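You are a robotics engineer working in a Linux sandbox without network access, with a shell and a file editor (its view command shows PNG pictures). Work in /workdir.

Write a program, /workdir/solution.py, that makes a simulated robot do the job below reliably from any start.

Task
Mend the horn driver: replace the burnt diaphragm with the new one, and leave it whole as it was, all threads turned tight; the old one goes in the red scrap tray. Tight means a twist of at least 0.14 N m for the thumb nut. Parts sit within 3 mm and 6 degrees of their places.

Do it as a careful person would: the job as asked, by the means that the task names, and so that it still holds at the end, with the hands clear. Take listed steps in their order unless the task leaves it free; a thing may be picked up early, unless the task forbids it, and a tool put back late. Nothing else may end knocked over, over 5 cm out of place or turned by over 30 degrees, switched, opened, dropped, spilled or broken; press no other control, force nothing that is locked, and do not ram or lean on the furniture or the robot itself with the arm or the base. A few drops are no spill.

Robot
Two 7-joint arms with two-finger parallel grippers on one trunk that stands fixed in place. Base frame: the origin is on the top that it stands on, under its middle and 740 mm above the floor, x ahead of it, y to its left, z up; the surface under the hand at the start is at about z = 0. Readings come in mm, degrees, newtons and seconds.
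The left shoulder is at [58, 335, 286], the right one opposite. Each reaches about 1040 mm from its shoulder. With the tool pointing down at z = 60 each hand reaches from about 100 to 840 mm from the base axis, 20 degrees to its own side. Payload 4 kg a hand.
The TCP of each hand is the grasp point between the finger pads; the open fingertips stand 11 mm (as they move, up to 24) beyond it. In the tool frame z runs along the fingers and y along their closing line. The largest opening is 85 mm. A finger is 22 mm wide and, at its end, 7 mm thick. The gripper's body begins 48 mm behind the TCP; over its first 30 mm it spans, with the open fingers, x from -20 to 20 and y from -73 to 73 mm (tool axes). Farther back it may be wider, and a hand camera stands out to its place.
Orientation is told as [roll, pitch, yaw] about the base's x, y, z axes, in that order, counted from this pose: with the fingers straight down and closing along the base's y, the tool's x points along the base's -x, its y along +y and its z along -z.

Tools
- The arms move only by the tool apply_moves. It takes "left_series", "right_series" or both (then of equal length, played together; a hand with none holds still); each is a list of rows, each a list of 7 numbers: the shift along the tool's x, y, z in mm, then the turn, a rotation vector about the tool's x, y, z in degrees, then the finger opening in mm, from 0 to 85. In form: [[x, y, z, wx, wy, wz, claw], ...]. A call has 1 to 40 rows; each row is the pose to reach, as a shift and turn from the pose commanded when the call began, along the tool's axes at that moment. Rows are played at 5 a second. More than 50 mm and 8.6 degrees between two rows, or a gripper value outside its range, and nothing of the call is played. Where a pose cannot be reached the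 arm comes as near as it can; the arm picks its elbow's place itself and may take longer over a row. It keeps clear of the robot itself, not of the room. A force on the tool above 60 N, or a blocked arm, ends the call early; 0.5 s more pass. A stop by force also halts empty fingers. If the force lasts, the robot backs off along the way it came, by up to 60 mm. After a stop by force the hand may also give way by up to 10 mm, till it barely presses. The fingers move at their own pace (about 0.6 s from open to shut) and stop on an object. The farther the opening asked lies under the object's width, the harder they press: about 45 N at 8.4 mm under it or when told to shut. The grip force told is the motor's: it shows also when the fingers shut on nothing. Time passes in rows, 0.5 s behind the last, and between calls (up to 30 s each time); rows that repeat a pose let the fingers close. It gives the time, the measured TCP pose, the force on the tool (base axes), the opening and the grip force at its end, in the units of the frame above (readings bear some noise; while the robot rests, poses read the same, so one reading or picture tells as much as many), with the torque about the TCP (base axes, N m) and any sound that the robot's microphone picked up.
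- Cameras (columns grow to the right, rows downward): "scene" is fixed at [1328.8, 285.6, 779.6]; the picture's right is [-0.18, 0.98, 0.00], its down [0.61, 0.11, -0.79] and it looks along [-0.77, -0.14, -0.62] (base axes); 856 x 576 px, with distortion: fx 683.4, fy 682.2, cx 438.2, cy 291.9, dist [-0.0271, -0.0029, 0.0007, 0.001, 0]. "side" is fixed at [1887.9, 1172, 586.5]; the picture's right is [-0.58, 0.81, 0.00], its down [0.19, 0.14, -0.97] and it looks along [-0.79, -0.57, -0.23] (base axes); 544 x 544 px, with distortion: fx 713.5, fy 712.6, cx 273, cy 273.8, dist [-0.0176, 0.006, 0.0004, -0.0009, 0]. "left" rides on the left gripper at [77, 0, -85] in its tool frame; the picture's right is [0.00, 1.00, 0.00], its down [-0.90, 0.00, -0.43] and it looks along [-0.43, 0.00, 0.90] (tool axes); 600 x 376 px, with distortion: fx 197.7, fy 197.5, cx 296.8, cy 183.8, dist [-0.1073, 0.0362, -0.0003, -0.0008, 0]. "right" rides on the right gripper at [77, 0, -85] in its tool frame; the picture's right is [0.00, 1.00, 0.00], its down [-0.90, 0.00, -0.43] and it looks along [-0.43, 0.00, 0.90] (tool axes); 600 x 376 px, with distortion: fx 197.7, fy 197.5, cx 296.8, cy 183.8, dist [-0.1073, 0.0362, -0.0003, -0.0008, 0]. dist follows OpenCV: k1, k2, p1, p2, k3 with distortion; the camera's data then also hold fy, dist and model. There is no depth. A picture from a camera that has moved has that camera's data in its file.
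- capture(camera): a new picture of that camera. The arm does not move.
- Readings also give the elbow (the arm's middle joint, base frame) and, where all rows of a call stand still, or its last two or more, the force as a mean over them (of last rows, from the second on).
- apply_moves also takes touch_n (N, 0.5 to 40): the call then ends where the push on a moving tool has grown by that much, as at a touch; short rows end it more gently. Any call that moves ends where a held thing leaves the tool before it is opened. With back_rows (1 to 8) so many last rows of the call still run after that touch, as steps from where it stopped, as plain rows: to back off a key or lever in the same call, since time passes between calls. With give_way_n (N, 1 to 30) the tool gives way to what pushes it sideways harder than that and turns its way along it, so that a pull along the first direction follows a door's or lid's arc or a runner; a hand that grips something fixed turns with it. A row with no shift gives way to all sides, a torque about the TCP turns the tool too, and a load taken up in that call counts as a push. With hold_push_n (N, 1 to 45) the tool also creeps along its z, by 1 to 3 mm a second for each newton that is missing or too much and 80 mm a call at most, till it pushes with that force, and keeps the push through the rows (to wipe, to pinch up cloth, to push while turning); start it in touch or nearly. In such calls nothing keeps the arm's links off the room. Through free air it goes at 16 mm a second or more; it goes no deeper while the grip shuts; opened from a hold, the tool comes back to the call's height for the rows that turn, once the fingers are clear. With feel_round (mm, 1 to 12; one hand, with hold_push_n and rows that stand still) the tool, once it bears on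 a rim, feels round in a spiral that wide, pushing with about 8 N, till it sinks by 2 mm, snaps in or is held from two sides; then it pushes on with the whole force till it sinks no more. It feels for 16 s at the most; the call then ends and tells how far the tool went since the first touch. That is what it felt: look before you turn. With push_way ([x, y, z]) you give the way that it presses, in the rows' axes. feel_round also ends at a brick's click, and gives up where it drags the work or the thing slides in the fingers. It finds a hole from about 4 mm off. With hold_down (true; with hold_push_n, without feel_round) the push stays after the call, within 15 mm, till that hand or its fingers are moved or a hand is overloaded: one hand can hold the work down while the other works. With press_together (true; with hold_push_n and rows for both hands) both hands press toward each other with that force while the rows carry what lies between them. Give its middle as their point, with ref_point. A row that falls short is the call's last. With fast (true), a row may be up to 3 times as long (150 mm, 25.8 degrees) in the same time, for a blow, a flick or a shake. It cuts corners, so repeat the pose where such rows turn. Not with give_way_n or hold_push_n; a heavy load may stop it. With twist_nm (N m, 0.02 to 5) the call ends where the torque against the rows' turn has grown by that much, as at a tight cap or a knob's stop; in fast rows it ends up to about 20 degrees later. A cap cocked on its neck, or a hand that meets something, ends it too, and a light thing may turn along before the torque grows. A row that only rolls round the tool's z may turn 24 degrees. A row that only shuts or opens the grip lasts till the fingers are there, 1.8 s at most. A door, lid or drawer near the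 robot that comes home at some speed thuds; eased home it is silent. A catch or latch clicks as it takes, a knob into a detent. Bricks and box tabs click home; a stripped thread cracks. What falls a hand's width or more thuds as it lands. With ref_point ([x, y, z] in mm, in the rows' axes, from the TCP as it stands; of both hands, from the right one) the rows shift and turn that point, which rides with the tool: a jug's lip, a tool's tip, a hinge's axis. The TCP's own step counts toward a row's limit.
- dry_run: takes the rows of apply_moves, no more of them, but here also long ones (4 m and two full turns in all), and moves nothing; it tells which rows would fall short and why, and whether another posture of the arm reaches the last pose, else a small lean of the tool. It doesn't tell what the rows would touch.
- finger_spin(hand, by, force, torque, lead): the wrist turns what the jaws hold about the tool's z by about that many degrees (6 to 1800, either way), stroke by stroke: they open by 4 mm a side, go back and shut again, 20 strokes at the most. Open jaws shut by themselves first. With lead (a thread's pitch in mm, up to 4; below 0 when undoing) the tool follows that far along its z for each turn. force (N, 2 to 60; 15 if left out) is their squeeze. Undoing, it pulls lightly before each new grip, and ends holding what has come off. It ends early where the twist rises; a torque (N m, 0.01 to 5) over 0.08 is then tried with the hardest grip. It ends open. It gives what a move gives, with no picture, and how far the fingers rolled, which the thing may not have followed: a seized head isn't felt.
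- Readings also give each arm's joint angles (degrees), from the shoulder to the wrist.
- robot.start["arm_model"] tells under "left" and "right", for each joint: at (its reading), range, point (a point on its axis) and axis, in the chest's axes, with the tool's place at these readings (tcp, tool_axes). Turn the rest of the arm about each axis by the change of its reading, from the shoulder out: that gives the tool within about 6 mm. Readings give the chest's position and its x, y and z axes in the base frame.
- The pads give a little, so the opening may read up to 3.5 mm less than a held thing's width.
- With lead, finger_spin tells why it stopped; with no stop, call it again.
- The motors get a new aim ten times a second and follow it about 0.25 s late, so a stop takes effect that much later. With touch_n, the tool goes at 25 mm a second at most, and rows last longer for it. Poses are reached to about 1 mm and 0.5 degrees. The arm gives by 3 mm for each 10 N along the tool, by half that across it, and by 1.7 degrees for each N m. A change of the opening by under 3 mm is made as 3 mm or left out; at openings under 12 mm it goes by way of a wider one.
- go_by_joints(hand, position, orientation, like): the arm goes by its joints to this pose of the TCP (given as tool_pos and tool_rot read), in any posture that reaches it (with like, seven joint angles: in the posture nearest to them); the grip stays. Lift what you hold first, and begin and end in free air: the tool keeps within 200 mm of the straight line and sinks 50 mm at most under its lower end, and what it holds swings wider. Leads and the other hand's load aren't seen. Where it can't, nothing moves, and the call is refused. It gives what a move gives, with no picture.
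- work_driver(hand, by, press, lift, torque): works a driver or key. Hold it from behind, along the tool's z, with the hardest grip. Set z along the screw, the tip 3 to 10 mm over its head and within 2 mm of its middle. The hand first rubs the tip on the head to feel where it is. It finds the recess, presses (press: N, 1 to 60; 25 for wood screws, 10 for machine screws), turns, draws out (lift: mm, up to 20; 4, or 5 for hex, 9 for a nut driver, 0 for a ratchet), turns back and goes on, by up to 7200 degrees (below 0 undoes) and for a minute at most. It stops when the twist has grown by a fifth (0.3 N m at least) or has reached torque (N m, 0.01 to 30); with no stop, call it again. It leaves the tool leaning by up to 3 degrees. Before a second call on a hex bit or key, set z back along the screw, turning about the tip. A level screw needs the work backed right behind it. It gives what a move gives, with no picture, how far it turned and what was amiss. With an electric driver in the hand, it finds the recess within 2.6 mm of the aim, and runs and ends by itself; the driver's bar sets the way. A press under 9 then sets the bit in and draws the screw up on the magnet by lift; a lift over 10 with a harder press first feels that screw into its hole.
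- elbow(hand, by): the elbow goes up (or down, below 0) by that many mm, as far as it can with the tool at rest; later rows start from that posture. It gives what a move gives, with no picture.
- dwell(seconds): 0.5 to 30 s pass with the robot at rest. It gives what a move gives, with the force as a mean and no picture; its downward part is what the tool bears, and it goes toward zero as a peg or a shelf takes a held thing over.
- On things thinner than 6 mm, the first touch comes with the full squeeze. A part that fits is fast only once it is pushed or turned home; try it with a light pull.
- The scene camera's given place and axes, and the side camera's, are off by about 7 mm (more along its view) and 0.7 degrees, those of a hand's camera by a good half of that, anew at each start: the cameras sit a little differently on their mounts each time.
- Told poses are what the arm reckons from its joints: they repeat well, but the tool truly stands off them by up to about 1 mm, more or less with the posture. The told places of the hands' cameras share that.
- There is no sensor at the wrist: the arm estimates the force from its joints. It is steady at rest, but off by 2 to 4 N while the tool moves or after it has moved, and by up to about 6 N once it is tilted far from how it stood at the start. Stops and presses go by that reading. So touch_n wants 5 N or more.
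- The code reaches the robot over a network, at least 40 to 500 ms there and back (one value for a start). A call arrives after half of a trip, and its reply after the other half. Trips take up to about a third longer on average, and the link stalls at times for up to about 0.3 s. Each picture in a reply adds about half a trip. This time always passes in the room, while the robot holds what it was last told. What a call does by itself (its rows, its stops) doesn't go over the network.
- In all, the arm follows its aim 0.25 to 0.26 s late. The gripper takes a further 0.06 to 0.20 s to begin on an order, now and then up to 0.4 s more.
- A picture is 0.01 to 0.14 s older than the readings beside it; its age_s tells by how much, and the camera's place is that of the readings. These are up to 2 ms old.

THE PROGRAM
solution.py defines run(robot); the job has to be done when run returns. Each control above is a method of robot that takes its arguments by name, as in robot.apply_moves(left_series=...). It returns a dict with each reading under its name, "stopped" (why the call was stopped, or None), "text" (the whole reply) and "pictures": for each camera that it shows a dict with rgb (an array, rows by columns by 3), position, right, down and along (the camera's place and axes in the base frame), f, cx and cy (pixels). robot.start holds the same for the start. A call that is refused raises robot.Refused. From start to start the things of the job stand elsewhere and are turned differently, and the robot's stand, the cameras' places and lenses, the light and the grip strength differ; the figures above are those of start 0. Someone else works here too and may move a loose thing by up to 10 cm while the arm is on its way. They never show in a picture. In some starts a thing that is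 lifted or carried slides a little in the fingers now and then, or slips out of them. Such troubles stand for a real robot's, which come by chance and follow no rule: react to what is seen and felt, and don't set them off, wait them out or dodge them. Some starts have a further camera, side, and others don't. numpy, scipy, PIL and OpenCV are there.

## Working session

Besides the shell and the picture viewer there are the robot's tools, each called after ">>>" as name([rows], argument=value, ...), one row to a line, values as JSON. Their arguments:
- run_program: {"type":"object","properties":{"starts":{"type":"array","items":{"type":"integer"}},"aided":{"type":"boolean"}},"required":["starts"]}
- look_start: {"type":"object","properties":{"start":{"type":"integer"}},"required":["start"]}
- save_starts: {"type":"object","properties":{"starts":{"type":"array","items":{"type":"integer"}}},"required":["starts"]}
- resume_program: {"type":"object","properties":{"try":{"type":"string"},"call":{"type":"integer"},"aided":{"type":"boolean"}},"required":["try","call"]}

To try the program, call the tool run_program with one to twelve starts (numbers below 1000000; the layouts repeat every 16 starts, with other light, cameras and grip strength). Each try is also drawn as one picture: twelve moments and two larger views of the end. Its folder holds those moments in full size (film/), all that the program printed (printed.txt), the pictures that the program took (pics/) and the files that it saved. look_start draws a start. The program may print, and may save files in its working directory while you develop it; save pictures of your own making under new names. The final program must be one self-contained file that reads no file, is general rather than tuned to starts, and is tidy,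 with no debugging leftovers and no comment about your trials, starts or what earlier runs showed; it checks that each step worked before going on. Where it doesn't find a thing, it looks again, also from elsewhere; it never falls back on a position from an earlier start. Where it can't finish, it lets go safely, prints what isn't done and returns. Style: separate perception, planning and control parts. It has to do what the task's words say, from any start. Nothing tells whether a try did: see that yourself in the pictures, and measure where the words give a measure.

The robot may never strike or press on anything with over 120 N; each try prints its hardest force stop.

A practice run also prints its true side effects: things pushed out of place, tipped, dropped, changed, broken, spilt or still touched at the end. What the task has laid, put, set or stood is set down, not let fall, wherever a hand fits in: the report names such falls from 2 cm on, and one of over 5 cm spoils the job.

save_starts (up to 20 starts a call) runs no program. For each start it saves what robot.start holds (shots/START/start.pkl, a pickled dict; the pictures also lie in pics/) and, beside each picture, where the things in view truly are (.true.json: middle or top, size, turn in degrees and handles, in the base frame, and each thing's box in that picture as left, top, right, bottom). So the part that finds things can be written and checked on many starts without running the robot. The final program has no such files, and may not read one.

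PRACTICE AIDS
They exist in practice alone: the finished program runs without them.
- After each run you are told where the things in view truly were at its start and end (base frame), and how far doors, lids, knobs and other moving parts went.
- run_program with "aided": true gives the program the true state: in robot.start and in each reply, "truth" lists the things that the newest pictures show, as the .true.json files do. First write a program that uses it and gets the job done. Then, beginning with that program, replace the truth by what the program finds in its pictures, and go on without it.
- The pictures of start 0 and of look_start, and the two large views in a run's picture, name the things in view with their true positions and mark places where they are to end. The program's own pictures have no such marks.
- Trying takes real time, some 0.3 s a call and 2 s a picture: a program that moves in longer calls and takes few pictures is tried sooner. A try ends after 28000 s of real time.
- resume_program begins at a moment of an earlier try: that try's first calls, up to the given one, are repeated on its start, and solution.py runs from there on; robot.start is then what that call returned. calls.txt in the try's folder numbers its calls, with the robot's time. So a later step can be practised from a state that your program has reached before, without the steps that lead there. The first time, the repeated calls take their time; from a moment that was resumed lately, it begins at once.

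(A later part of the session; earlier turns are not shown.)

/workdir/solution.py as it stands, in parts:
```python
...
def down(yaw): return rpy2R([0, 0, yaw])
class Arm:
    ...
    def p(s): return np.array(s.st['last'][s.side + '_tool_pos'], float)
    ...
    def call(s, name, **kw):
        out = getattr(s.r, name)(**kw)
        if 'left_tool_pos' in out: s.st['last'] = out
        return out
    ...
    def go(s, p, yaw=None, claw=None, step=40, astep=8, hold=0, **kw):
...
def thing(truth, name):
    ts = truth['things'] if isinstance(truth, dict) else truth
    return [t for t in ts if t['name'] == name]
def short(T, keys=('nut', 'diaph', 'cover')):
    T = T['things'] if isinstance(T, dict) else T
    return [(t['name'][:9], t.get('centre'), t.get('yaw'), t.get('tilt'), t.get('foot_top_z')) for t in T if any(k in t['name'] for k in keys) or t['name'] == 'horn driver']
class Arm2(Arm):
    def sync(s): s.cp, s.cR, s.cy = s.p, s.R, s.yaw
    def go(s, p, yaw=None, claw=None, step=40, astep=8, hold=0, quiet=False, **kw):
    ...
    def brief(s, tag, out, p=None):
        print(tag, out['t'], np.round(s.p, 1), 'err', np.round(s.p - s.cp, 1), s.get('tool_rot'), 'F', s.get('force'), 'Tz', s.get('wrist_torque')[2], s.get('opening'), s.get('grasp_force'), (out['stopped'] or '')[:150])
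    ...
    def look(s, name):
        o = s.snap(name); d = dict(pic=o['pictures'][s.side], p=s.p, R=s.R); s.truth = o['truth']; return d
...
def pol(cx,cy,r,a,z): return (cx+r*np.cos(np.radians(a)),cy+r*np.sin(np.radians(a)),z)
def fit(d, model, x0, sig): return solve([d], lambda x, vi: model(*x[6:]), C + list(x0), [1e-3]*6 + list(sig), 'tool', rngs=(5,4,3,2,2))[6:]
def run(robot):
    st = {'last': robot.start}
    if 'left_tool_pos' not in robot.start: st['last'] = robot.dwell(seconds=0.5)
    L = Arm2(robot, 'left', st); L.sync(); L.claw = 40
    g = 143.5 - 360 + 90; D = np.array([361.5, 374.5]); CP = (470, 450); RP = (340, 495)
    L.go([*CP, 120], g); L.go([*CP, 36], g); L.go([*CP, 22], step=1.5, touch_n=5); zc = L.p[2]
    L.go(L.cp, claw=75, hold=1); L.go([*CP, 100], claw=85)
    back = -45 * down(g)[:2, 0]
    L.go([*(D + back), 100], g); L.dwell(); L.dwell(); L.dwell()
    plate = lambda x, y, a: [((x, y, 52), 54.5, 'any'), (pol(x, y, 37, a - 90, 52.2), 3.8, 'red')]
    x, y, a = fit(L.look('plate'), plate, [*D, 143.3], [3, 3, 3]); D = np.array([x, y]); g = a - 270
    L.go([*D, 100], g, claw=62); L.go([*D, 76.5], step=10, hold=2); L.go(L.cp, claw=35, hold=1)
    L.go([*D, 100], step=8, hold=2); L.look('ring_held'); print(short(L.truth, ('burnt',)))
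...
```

View /tmp/a.png

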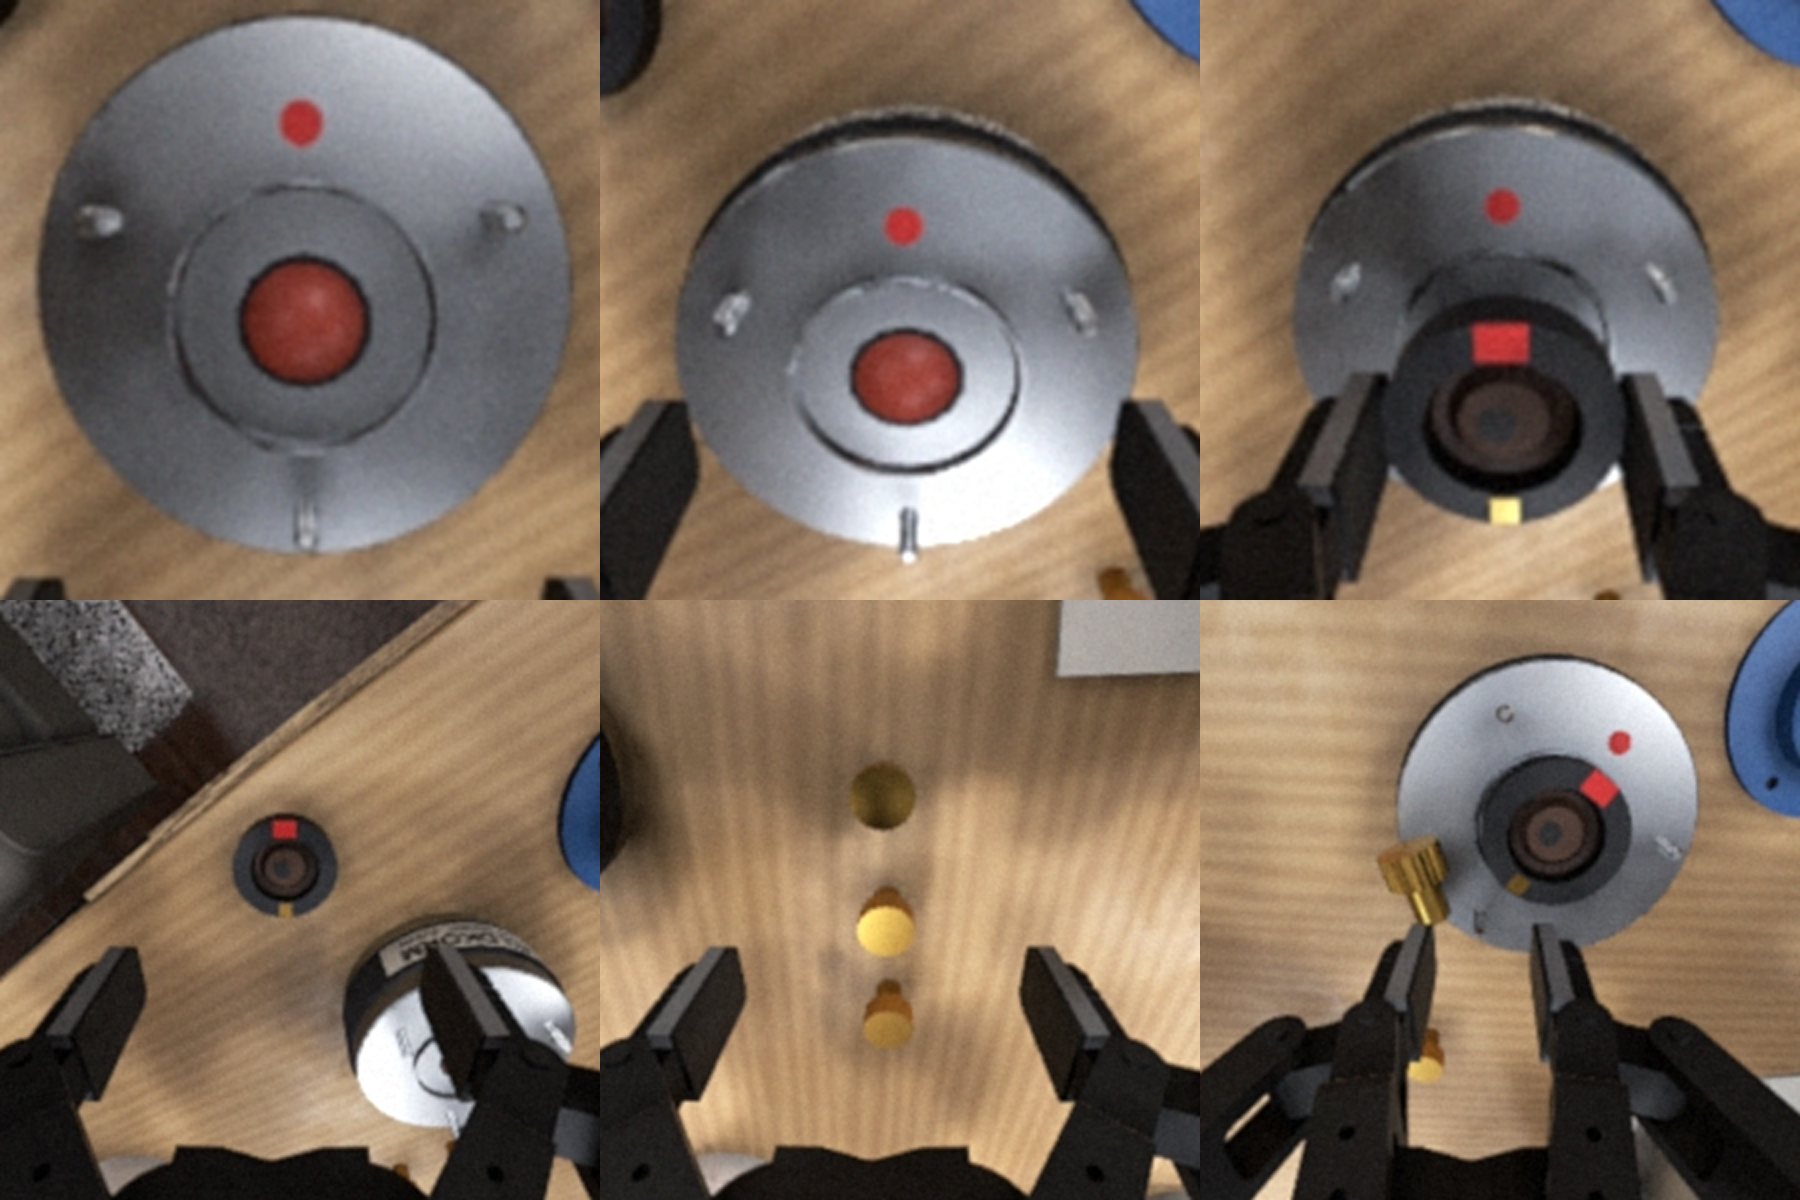

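```bash
cd /workdir; python3 - <<'EOF'
t=open('solution.py').read()
t=t[:t.index("    g = 143.5 - 360 + 90")]
t+='''
    g = L.cy; D = np.array([361.3, 374.25]); a = 143.35
    def extra(o): print('   ', [l[:200] for l in o['text'].split('\\n') if not l.startswith(('left', 'right', 'chest', 't:'))])
    def fine(p, yaw=None):
        L.go(p, yaw, hold=2, quiet=True); e0 = L.p - p
        for k in range(2):
            e = (L.p - p) * [1, 1, 0]
            if np.linalg.norm(e) < 0.25: break
            L.go(L.cp - e, hold=2, quiet=True); print('  fine', np.round(e[:2], 1), '->', np.round(L.p - p, 1)[:2])
    def feel(w=3, push=8):
        o = L.call('apply_moves', left_series=[[0, 0, 0, 0, 0, 0, L.claw]] * 3, hold_push_n=push, feel_round=w); L.brief('feel', o); extra(o); L.sync()
    L.go([*D, 105], hold=4)
    cov = lambda x, y, z, a: [((x, y, z), 52, 'blue')] + [(pol(x, y, 42, a + b, z), 3, 'any') for b in (210, 330)]
    x, y, z, ac = fit(L.look('cover_held'), cov, [*D, 82, a], [3, 3, 3, 3])
    T = D + L.p[:2] - [x, y]; gy = L.cy + a - ac; ex = down(g)[:2, 0]; print('T', T)
    for off in (1.6, -0.9, 0):
        print('cover off', off, T + off * ex)
        fine([*(T + off * ex), 94], gy); L.go(L.cp - [0, 0, 18], step=1.5, touch_n=5)
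        if L.p[2] > 83: feel()
        if off: L.go(L.cp + [0, 0, 16], step=4, quiet=True)
    L.go(L.cp, claw=72, hold=1); L.go([*D, 120], claw=85, quiet=True); back = -45 * ex; L.go([*(D + back), 115], hold=3, quiet=True)
    x, y = fit(L.look('cover_back'), lambda x, y: [((x, y, 57), 52, 'blue')], D, [3, 3]); print(short(L.truth, ('cover',)))
    N = np.array([350.8, 220.0]); S = np.array(pol(*D, 42, a + 90, 0)[:2])
    L.go([*(N - [45, 0]), 115], -180, quiet=True); L.go([*(N - [45, 0]), 70], hold=3, quiet=True); d = L.look('nut_parked')
    N = [t['centre'][:2] for t in thing(L.truth, 'thumb nut')][2]
    N = fit(d, lambda x, y: [((x, y, 28.3), 10.7, 'any')], N, [3, 3])
    L.go([*N, 70], claw=34, quiet=True); L.go([*N, 41], hold=3); L.go(L.cp, claw=12, hold=1); L.go([*N, 130], quiet=True); L.go([*S, 130], -90, hold=3)
    x, y = fit(L.look('nut_held'), lambda x, y: [((x, y, L.p[2] - 12.7), 10.7, 'any')], S, [3, 3]); T = S + L.p[:2] - [x, y]; print('S', S, 'T', T)
    ex = down(-90)[:2, 0]
    for off in (1.6, -0.9, 0):
        print('nut off', off, T + off * ex)
        fine([*(T + off * ex), 111]); L.go(L.cp - [0, 0, 12], step=1, touch_n=5)
        if L.p[2] > 106.5: feel()
        if off: L.go(L.cp + [0, 0, 9], step=3, quiet=True)
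    nut = lambda: print([(t['centre'], t['yaw'], t['tilt'], t['foot_top_z']) for t in L.truth if t['name'] == 'horn driver' or ('nut' in t['name'] and t['centre'][2] > 40)])
    L.look('nut_on'); nut()
    for k in range(11):
        rows = [[0, 0, 0.2, 0, 0, 0, 14]] + [[0, 0, 0.2, 0, 0, 22.5 * j, 14] for j in range(1, 9)] + [[0, 0, 0.2, 0, 0, 180, 31]] + [[0, 0, 0.2, 0, 0, 22.5 * j, 31] for j in range(7, -1, -1)] + [[0, 0, 0.4, 0, 0, 0, 31]]
        o = L.call('apply_moves', left_series=rows); L.cp = L.cp - [0, 0, .4]
        if k in (0, 2, 10): L.brief('stroke', o); L.look(f'nut_run{k}'); nut()
    for tq, by in ((0.15, 720), (0.2, 90), (0.3, 90), (0.45, 90), (0.7, 60)):
        o = L.call('finger_spin', hand='left', by=by, force=20, lead=0.8, torque=tq); L.brief(f'spin {tq}', o); extra(o)
        L.look(f'tight{tq}'); nut()
'''
open('solution.py','w').write(t)
EOF
python3 -m py_compile solution.py
```

```text
(no output)
```

>>> resume_program(try="005_start0", call=134, aided=true)

```text
start 0: the program ran to its end; ended at 723 s after 70 calls; force stops 0; side effects: none; picture: runs/007_start0/film.png
truly, at the start (base frame, mm): horn driver middle [362.0, 375.0, 34.0], turned 144.0 degrees; new diaphragm middle [733.0, -318.0, 27.0], turned -1.0 degrees; driver back cover middle [362.0, 375.0, 62.0], turned 144.0 degrees; thumb nut middle [337.0, 341.0, 71.0], turned 144.0 degrees; thumb nut middle [404.0, 370.0, 71.0], turned 144.0 degrees; thumb nut middle [345.0, 413.0, 71.0], turned 144.0 degrees; red scrap tray top [766.0, -183.0, 15.0], turned -2.0 degrees; horn driver leaflet middle [606.0, 76.0, 133.0], turned 4.0 degrees; teal tour t-shirt middle [734.0, 349.0, 41.0], its own corners (two of the hem, then the upper outer ends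) [[690.0, 213.0, 2.0], [716.0, 349.0, 1.0], [811.0, 263.0, 3.0], [655.0, 279.0, 1.0]], the middle of its top edge [743.0, 488.0, 9.0], 13% lying open
truly, at the end (base frame, mm): horn driver middle [360.0, 375.0, 34.0], turned 141.0 degrees; new diaphragm middle [733.0, -318.0, 27.0], turned -1.0 degrees; driver back cover middle [359.0, 375.0, 62.0], turned 141.0 degrees; thumb nut middle [251.0, 219.0, 14.0], turned 135.0 degrees; thumb nut middle [300.0, 304.0, 14.0], turned 138.0 degrees; thumb nut middle [333.0, 342.0, 71.0], turned -88.0 degrees; red scrap tray top [766.0, -183.0, 15.0], turned -2.0 degrees; horn driver leaflet middle [606.0, 76.0, 133.0], turned 4.0 degrees; teal tour t-shirt middle [734.0, 349.0, 41.0], its own corners (two of the hem, then the upper outer ends) [[690.0, 213.0, 2.0], [716.0, 349.0, 1.0], [811.0, 263.0, 3.0], [655.0, 279.0, 1.0]], the middle of its top edge [743.0, 488.0, 9.0], 13% lying open
 tool went since the first touch: [-1.7, 1.5, -5.0]', 'stopped in row 3 (left hand): it sank and bears again, or is held from two sides; the commanded pose is now the measured one']
[([360.0, 374.0, 34.0], 142.0, 0, [0.0, 67.0]), ([335.0, 341.0, 76.0], -45.0, 0, [62.0, 90.0])]
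stroke 602.1 [334.9 342.1 103.1] err [0.  0.1 0.3] [0.1, 0.1, -90.2] F [1.9, -1.4, 1.9] Tz -0.17 31.3 0.0 
[([360.0, 374.0, 34.0], 142.0, 0, [0.0, 67.0]), ([335.0, 341.0, 75.0], 137.0, 0, [61.0, 89.0])]
stroke 614.5 [335.  341.7 101.4] err [ 0.1 -0.3 -0.6] [0.1, 0.1, -90.1] F [0.8, -1.4, 1.6] Tz 0.04 31.3 0.2 
[([360.0, 375.0, 34.0], 142.0, 0, [0.0, 67.0]), ([334.0, 342.0, 75.0], 141.0, 0, [61.0, 89.0])]
stroke 663.9 [334.5 341.7  98.8] err [-0.4 -0.3  0. ] [-0.1, 0.1, -90.1] F [0.8, 0.2, 1.4] Tz -0.05 31.3 0.0 
[([360.0, 375.0, 34.0], 141.0, 0, [0.0, 67.0]), ([333.0, 342.0, 71.0], 138.0, 0, [57.0, 85.0])]
spin 0.15 681.6 [333.7 341.5  98. ] err [-1.2 -0.5 -0.8] [-0.2, -0.1, 125.1] F [-0.4, -1.3, 0.8] Tz -0.09 32.0 0.0 the twist at the wrist rose to the torque asked for
    ['fingers rolled: 197.0', 'strokes: 3', 'stopped: the twist at the wrist rose to the torque asked for']
[([360.0, 375.0, 34.0], 141.0, 0, [0.0, 67.0]), ([333.0, 342.0, 71.0], -69.0, 0, [57.0, 85.0])]
spin 0.2 693.0 [333.9 341.2  98. ] err [-1.  -0.8 -0.8] [-0.1, -0.1, 121.6] F [1.1, -1.8, 0.9] Tz -0.04 32.0 0.0 the twist at the wrist rose to the torque asked for
    ['fingers rolled: 2.0', 'strokes: 2', 'stopped: the twist at the wrist rose to the torque asked for']
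[([360.0, 375.0, 34.0], 141.0, 0, [0.0, 67.0]), ([333.0, 342.0, 71.0], -73.0, 0, [57.0, 85.0])]
spin 0.3 704.5 [333.8 340.6  98. ] err [-1.1 -1.4 -0.8] [-0.1, -0.1, 112.2] F [1.0, -0.8, 2.0] Tz 0.02 32.0 0.1 the twist at the wrist rose to the torque asked for
    ['fingers rolled: 2.0', 'strokes: 2', 'stopped: the twist at the wrist rose to the torque asked for']
[([360.0, 375.0, 34.0], 141.0, 0, [0.0, 67.0]), ([333.0, 342.0, 71.0], -82.0, 0, [57.0, 85.0])]
spin 0.45 714.3 [332.5 341.7  98.1] err [-2.4 -0.3 -0.7] [-0.1, -0.2, 22.4] F [0.3, -2.1, 0.8] Tz -0.13 32.0 0.1 
    ['fingers rolled: 90.0', 'strokes: 2']
[([360.0, 375.0, 34.0], 141.0, 0, [0.0, 67.0]), ([333.0, 342.0, 71.0], -88.0, 0, [57.0, 85.0])]
spin 0.7 722.4 [332.7 342.1  98.4] err [-2.2  0.1 -0.4] [0.3, -0.1, -37.4] F [0.4, -1.6, 0.3] Tz 0.08 32.0 0.1 
    ['fingers rolled: 60.0', 'strokes: 1']
[([360.0, 375.0, 34.0], 141.0, 0, [0.0, 67.0]), ([333.0, 342.0, 71.0], -88.0, 0, [57.0, 85.0])]
```

```bash
cd /workdir/runs; cd $(ls -d */ | tail -1); pwd; cut -c1-330 printed.txt | sed -E 's/stopped in row ([0-9]+) .left hand.: the force on the tool changed.*/TOUCH/; s/\[-3.66.*0.24 /[/; s/\[ -3.66.*  0.24 /[/' | head -62
```

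```text
/workdir/runs/007_start0
go 522.5 [361.1 374.8 104.9] err [-0.2  0.6 -0.1] [0.4, 0.3, -126.7] F [1.0, -0.4, 1.6] Tz -0.04 60.8 45.1 
tool med 0.206 [361.24 374.55  81.4  143.61]
T [361.16 374.5 ]
cover off 1.6 [362.12 375.78]
  fine [-0.  -0.4] -> [-0.1 -0.3]
  fine [-0.1 -0.3] -> [-0.1 -0.3]
go 530.0 [361.7 375.7  80.9] err [-0.5 -0.7  0. ] [0.3, 0.4, -127.0] F [1.0, -1.5, 2.3] Tz 0.08 60.8 44.4 TOUCH
cover off -0.9 [360.62 373.77]
  fine [-0.   0.3] -> [-0.   0.3]
  fine [-0.   0.3] -> [-0.   0.3]
go 538.5 [360.8 374.   80.7] err [0.1 0.9 0. ] [0.2, 0.4, -127.0] F [1.8, 0.0, 2.0] Tz 0.08 60.8 44.4 TOUCH
cover off 0 [361.16 374.5 ]
  fine [-0.8  0.5] -> [ 0.7 -0.2]
  fine [ 0.7 -0.2] -> [-0.3 -0.5]
go 546.9 [361.1 374.8  80.5] err [-0.1  0.6  0. ] [0.2, 0.4, -127.0] F [2.4, 0.8, 3.8] Tz -0.04 60.8 44.7 TOUCH
go 548.4 [361.1 374.8  80.5] err [-0.1  0.6  0. ] [0.2, 0.4, -127.0] F [2.7, 0.6, 3.4] Tz -0.03 72.0 0.0 
tool med 0.195 [361.32 374.97]
[('horn driv', [361.0, 375.0, 34.0], 143.0, 0, [0.0, 67.0]), ('driver ba', [361.0, 375.0, 62.0], 144.0, 0, [52.0, 71.0])]
tool med 0.105 [351.07 219.99]
go 558.6 [351.3 220.7  41.1] err [0.2 0.7 0.1] [0.0, 0.1, 179.9] F [0.9, 0.8, 1.3] Tz 0.01 34.6 0.1 
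go 560.0 [351.3 220.7  41.1] err [0.2 0.7 0.1] [-0.1, 0.1, 179.9] F [0.9, 0.7, 1.3] Tz 0.0 21.2 38.5 
go 565.0 [336.3 340.8 130.3] err [0.1 0.2 0.3] [0.5, 0.2, -90.0] F [1.5, -0.8, 0.3] Tz 0.06 21.2 38.3 
tool med 0.147 [336.28 340.16]
S [336.23 340.55] T [336.25 341.19]
nut off 1.6 [336.25 342.79]
  fine [-0.4  0.2] -> [0.7 0.4]
  fine [0.7 0.4] -> [-0.3  0.2]
go 571.9 [336.  341.9 103. ] err [-0.  -0.3  0. ] [0.2, 0.0, -90.0] F [-1.2, -2.4, 2.6] Tz 0.06 21.2 39.1 TOUCH
nut off -0.9 [336.25 340.29]
  fine [-0.   0.5] -> [0.1 0.5]
  fine [0.1 0.5] -> [ 0.2 -0.6]
go 578.9 [336.3 339.8 108.3] err [0.1 0.5 0. ] [0.3, 0.1, -90.0] F [1.3, -2.3, 3.4] Tz -0.05 21.2 38.3 TOUCH
feel 583.9 [334.9 342.3 103.1] err [-1.3  3.  -5.2] [0.3, -0.4, -90.0] F [1.4, -1.6, 2.7] Tz -0.08 21.2 38.3 stopped in row 3 (left hand): it sank and bears again, or is held from two sides; the commanded pose is now the measured one
    ['the left tool went since the first touch: [-1.2, 2.5, -5.1]', 'stopped in row 3 (left hand): it sank and bears again, or is held from two sides; the commanded pose is now the measured one']
nut off 0 [336.25 341.19]
  fine [-0.2  0.1] -> [-0.2  0.1]
  fine [-0.2  0.1] -> [-0.2  0.1]
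go 591.1 [336.5 340.6 108.4] err [-0.2 -0.4  0. ] [0.2, 0.1, -90.0] F [0.8, -2.2, 3.6] Tz 0.1 21.2 38.5 TOUCH
feel 595.2 [334.9 342.  103.2] err [-1.8  1.  -5.2] [0.0, 0.2, -90.0] F [1.9, -0.9, 4.1] Tz 0.06 21.2 38.5 stopped in row 3 (left hand): it sank and bears again, or is held from two sides; the commanded pose is now the measured one
    ['the left tool went since the first touch: [-1.7, 1.5, -5.0]', 'stopped in row 3 (left hand): it sank and bears again, or is held from two sides; the commanded pose is now the measured one']
[([360.0, 374.0, 34.0], 142.0, 0, [0.0, 67.0]), ([335.0, 341.0, 76.0], -45.0, 0, [62.0, 90.0])]
stroke 602.1 [334.9 342.1 103.1] err [0.  0.1 0.3] [0.1, 0.1, -90.2] F [1.9, -1.4, 1.9] Tz -0.17 31.3 0.0 
[([360.0, 374.0, 34.0], 142.0, 0, [0.0, 67.0]), ([335.0, 341.0, 75.0], 137.0, 0, [61.0, 89.0])]
stroke 614.5 [335.  341.7 101.4] err [ 0.1 -0.3 -0.6] [0.1, 0.1, -90.1] F [0.8, -1.4, 1.6] Tz 0.04 31.3 0.2 
[([360.0, 375.0, 34.0], 142.0, 0, [0.0, 67.0]), ([334.0, 342.0, 75.0], 141.0, 0, [61.0, 89.0])]
stroke 663.9 [334.5 341.7  98.8] err [-0.4 -0.3  0. ] [-0.1, 0.1, -90.1] F [0.8, 0.2, 1.4] Tz -0.05 31.3 0.0 
[([360.0, 375.0, 34.0], 141.0, 0, [0.0, 67.0]), ([333.0, 342.0, 71.0], 138.0, 0, [57.0, 85.0])]
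spin 0.15 681.6 [333.7 341.5  98. ] err [-1.2 -0.5 -0.8] [-0.2, -0.1, 125.1] F [-0.4, -1.3, 0.8] Tz -0.09 32.0 0.0 the twist at the wrist rose to the torque asked for
    ['fingers rolled: 197.0', 'strokes: 3', 'stopped: the twist at the wrist rose to the torque asked for']
[([360.0, 375.0, 34.0], 141.0, 0, [0.0, 67.0]), ([333.0, 342.0, 71.0], -69.0, 0, [57.0, 85.0])]
spin 0.2 693.0 [333.9 341.2  98. ] err [-1.  -0.8 -0.8] [-0.1, -0.1, 121.6] F [1.1, -1.8, 0.9] Tz -0.04 32.0 0.0 the twist at the wrist rose to the torque asked for
    ['fingers rolled: 2.0', 'strokes: 2', 'stopped: the twist at the wrist rose to the torque asked for']
[([360.0, 375.0, 34.0], 141.0, 0, [0.0, 67.0]), ([333.0, 342.0, 71.0], -73.0, 0, [57.0, 85.0])]
spin 0.3 704.5 [333.8 340.6  98. ] err [-1.1 -1.4 -0.8] [-0.1, -0.1, 112.2] F [1.0, -0.8, 2.0] Tz 0.02 32.0 0.1 the twist at the wrist rose to the torque asked for
    ['fingers rolled: 2.0', 'strokes: 2', 'stopped: the twist at the wrist rose to the torque asked for']
[([360.0, 375.0, 34.0], 141.0, 0, [0.0, 67.0]), ([333.0, 342.0, 71.0], -82.0, 0, [57.0, 85.0])]
spin 0.45 714.3 [332.5 341.7  98.1] err [-2.4 -0.3 -0.7] [-0.1, -0.2, 22.4] F [0.3, -2.1, 0.8] Tz -0.13 32.0 0.1 
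    ['fingers rolled: 90.0', 'strokes: 2']
[([360.0, 375.0, 34.0], 141.0, 0, [0.0, 67.0]), ([333.0, 342.0, 71.0], -88.0, 0, [57.0, 85.0])]
spin 0.7 722.4 [332.7 342.1  98.4] err [-2.2  0.1 -0.4] [0.3, -0.1, -37.4] F [0.4, -1.6, 0.3] Tz 0.08 32.0 0.1 
    ['fingers rolled: 60.0', 'strokes: 1']
[([360.0, 375.0, 34.0], 141.0, 0, [0.0, 67.0]), ([333.0, 342.0, 71.0], -88.0, 0, [57.0, 85.0])]
```

```bash
cd /workdir; ls; ls dev runs shots; cat dev/base.py dev/arm2.py
```

```text
__pycache__
dev
pics
runs
shots
solution.py
start0
dev:
arm2.py
base.py
geo.py
geo2.py

runs:
002_start0
003_start0
004_start0
005_start0
006_start0
007_start0

shots:
0
1
10
11
12
13
14
15
2
3
4
5
6
7
8
9
import numpy as np, cv2, pickle, time
from scipy.spatial.transform import Rotation as Rot
R0 = np.diag([-1., 1., -1.])
def rpy2R(r): return Rot.from_euler('xyz', r, degrees=True).as_matrix() @ R0
def R2rpy(R): return Rot.from_matrix(R @ R0).as_euler('xyz', degrees=True)
def down(yaw): return rpy2R([0, 0, yaw])
class Arm:
    def __init__(s, robot, side, st):
        s.r, s.side, s.st = robot, side, st
        s.claw = min(85, st['last'][side + '_opening'])
    @property
    def p(s): return np.array(s.st['last'][s.side + '_tool_pos'], float)
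    @property
    def R(s): return rpy2R(s.st['last'][s.side + '_tool_rot'])
    def get(s, k): return s.st['last'][s.side + '_' + k]
    def call(s, name, **kw):
        out = getattr(s.r, name)(**kw)
        if 'left_tool_pos' in out: s.st['last'] = out
        return out
    def rows(s, p, R=None, claw=None, step=40, astep=8, hold=0):
        if claw is not None: s.claw = claw
        R = s.R if R is None else R
        d = s.R.T @ (np.array(p, float) - s.p)
        w = Rot.from_matrix(s.R.T @ R).as_rotvec(degrees=True)
        n = int(max(1, np.ceil(np.linalg.norm(d) / step), np.ceil(np.linalg.norm(w) / astep)))
        rows = [[*(d * k / n), *(w * k / n), s.claw] for k in range(1, n + 1)]
        rows += [rows[-1]] * hold
        return [[float(v) for v in r] for r in rows]
    @property
    def yaw(s):
        sg = 1 if s.side == 'left' else -1
        phi = np.degrees(np.arctan2(s.p[1] - 330 * sg, s.p[0] - 60))
        est = phi - 180 - sg * s.get('joint angles')[6]
        y = s.get('tool_rot')[2]
        return y + 360 * np.round((est - y) / 360)
    def go(s, p, yaw=None, claw=None, step=40, astep=8, hold=0, **kw):
        if claw is not None: s.claw = claw
        y0 = s.yaw; yaw = y0 if yaw is None else yaw
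        p0, R, rp = s.p, s.R, np.array(s.get('tool_rot')[:2])
        p = np.array(p, float)
        n = int(min(40 - hold, max(1, np.ceil(np.linalg.norm(p - p0) / step), np.ceil(abs(yaw - y0) / astep))))
        rows = []
        for k in range(1, n + 1):
            u = k / n
            Rk = rpy2R([*(rp * (1 - u)), y0 + u * (yaw - y0)])
            rows.append([float(v) for v in (*(R.T @ (p - p0) * u), *Rot.from_matrix(R.T @ Rk).as_rotvec(degrees=True), s.claw)])
        out = s.call('apply_moves', **{s.side + '_series': rows + [rows[-1]] * hold}, **kw)
        s.log('go', out)
        return out
    def move(s, p, R=None, claw=None, step=40, astep=8, hold=0, **kw):
        out = s.call('apply_moves', **{s.side + '_series': s.rows(p, R, claw, step, astep, hold)}, **kw)
        s.log('move', out)
        return out
    def log(s, tag, out):
        print(tag, s.side, 't', out['t'], s.get('tool_pos'), s.get('tool_rot'), 'F', s.get('force'), 'T', s.get('wrist_torque'), 'open', s.get('opening'), s.get('grasp_force'), 'J', s.get('joint angles'), 'stop', out['stopped'], list(out.get('pictures', {})))
    def snap(s, name, cam=None):
        cam = cam or s.side
        out = s.call('capture', camera=cam)
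        pic = out['pictures'][cam]
        pickle.dump(dict(pic=pic, p=s.p, R=s.R, truth=out.get('truth'), opening=s.get('opening')), open(name + '.pkl', 'wb'))
        return out
def thing(truth, name):
    ts = truth['things'] if isinstance(truth, dict) else truth
    return [t for t in ts if t['name'] == name]
def short(T, keys=('nut', 'diaph', 'cover')):
    T = T['things'] if isinstance(T, dict) else T
    return [(t['name'][:9], t.get('centre'), t.get('yaw'), t.get('tilt'), t.get('foot_top_z')) for t in T if any(k in t['name'] for k in keys) or t['name'] == 'horn driver']
class Arm2(Arm):
    def sync(s): s.cp, s.cR, s.cy = s.p, s.R, s.yaw
    def go(s, p, yaw=None, claw=None, step=40, astep=8, hold=0, quiet=False, **kw):
        if claw is not None: s.claw = claw
        y0 = s.cy; yaw = y0 if yaw is None else yaw
        p0, R, rp = s.cp, s.cR, R2rpy(s.cR)[:2]
        p = np.array(p, float)
        n = int(min(40 - hold, max(1, np.ceil(np.linalg.norm(p - p0) / step), np.ceil(abs(yaw - y0) / astep))))
        rows = []
        for k in range(1, n + 1):
            u = k / n
            Rk = rpy2R([*(rp * (1 - u)), y0 + u * (yaw - y0)])
            rows.append([float(v) for v in (*(R.T @ (p - p0) * u), *Rot.from_matrix(R.T @ Rk).as_rotvec(degrees=True), s.claw)])
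        out = s.call('apply_moves', **{s.side + '_series': rows + [rows[-1]] * hold}, **kw)
        s.cp, s.cR, s.cy = p, down(yaw), yaw
        if out['stopped']:
            d = (p - p0) / np.linalg.norm(p - p0); s.cp = p0 + d * ((s.p - p0) @ d)
        if not quiet: s.brief('go', out, p)
        return out
    def brief(s, tag, out, p=None):
        print(tag, out['t'], np.round(s.p, 1), 'err', np.round(s.p - s.cp, 1), s.get('tool_rot'), 'F', s.get('force'), 'Tz', s.get('wrist_torque')[2], s.get('opening'), s.get('grasp_force'), (out['stopped'] or '')[:150])
    def dwell(s, t=0.5): s.brief('dwell', s.call('dwell', seconds=t))
    def look(s, name):
        o = s.snap(name); d = dict(pic=o['pictures'][s.side], p=s.p, R=s.R); s.truth = o['truth']; return d
```

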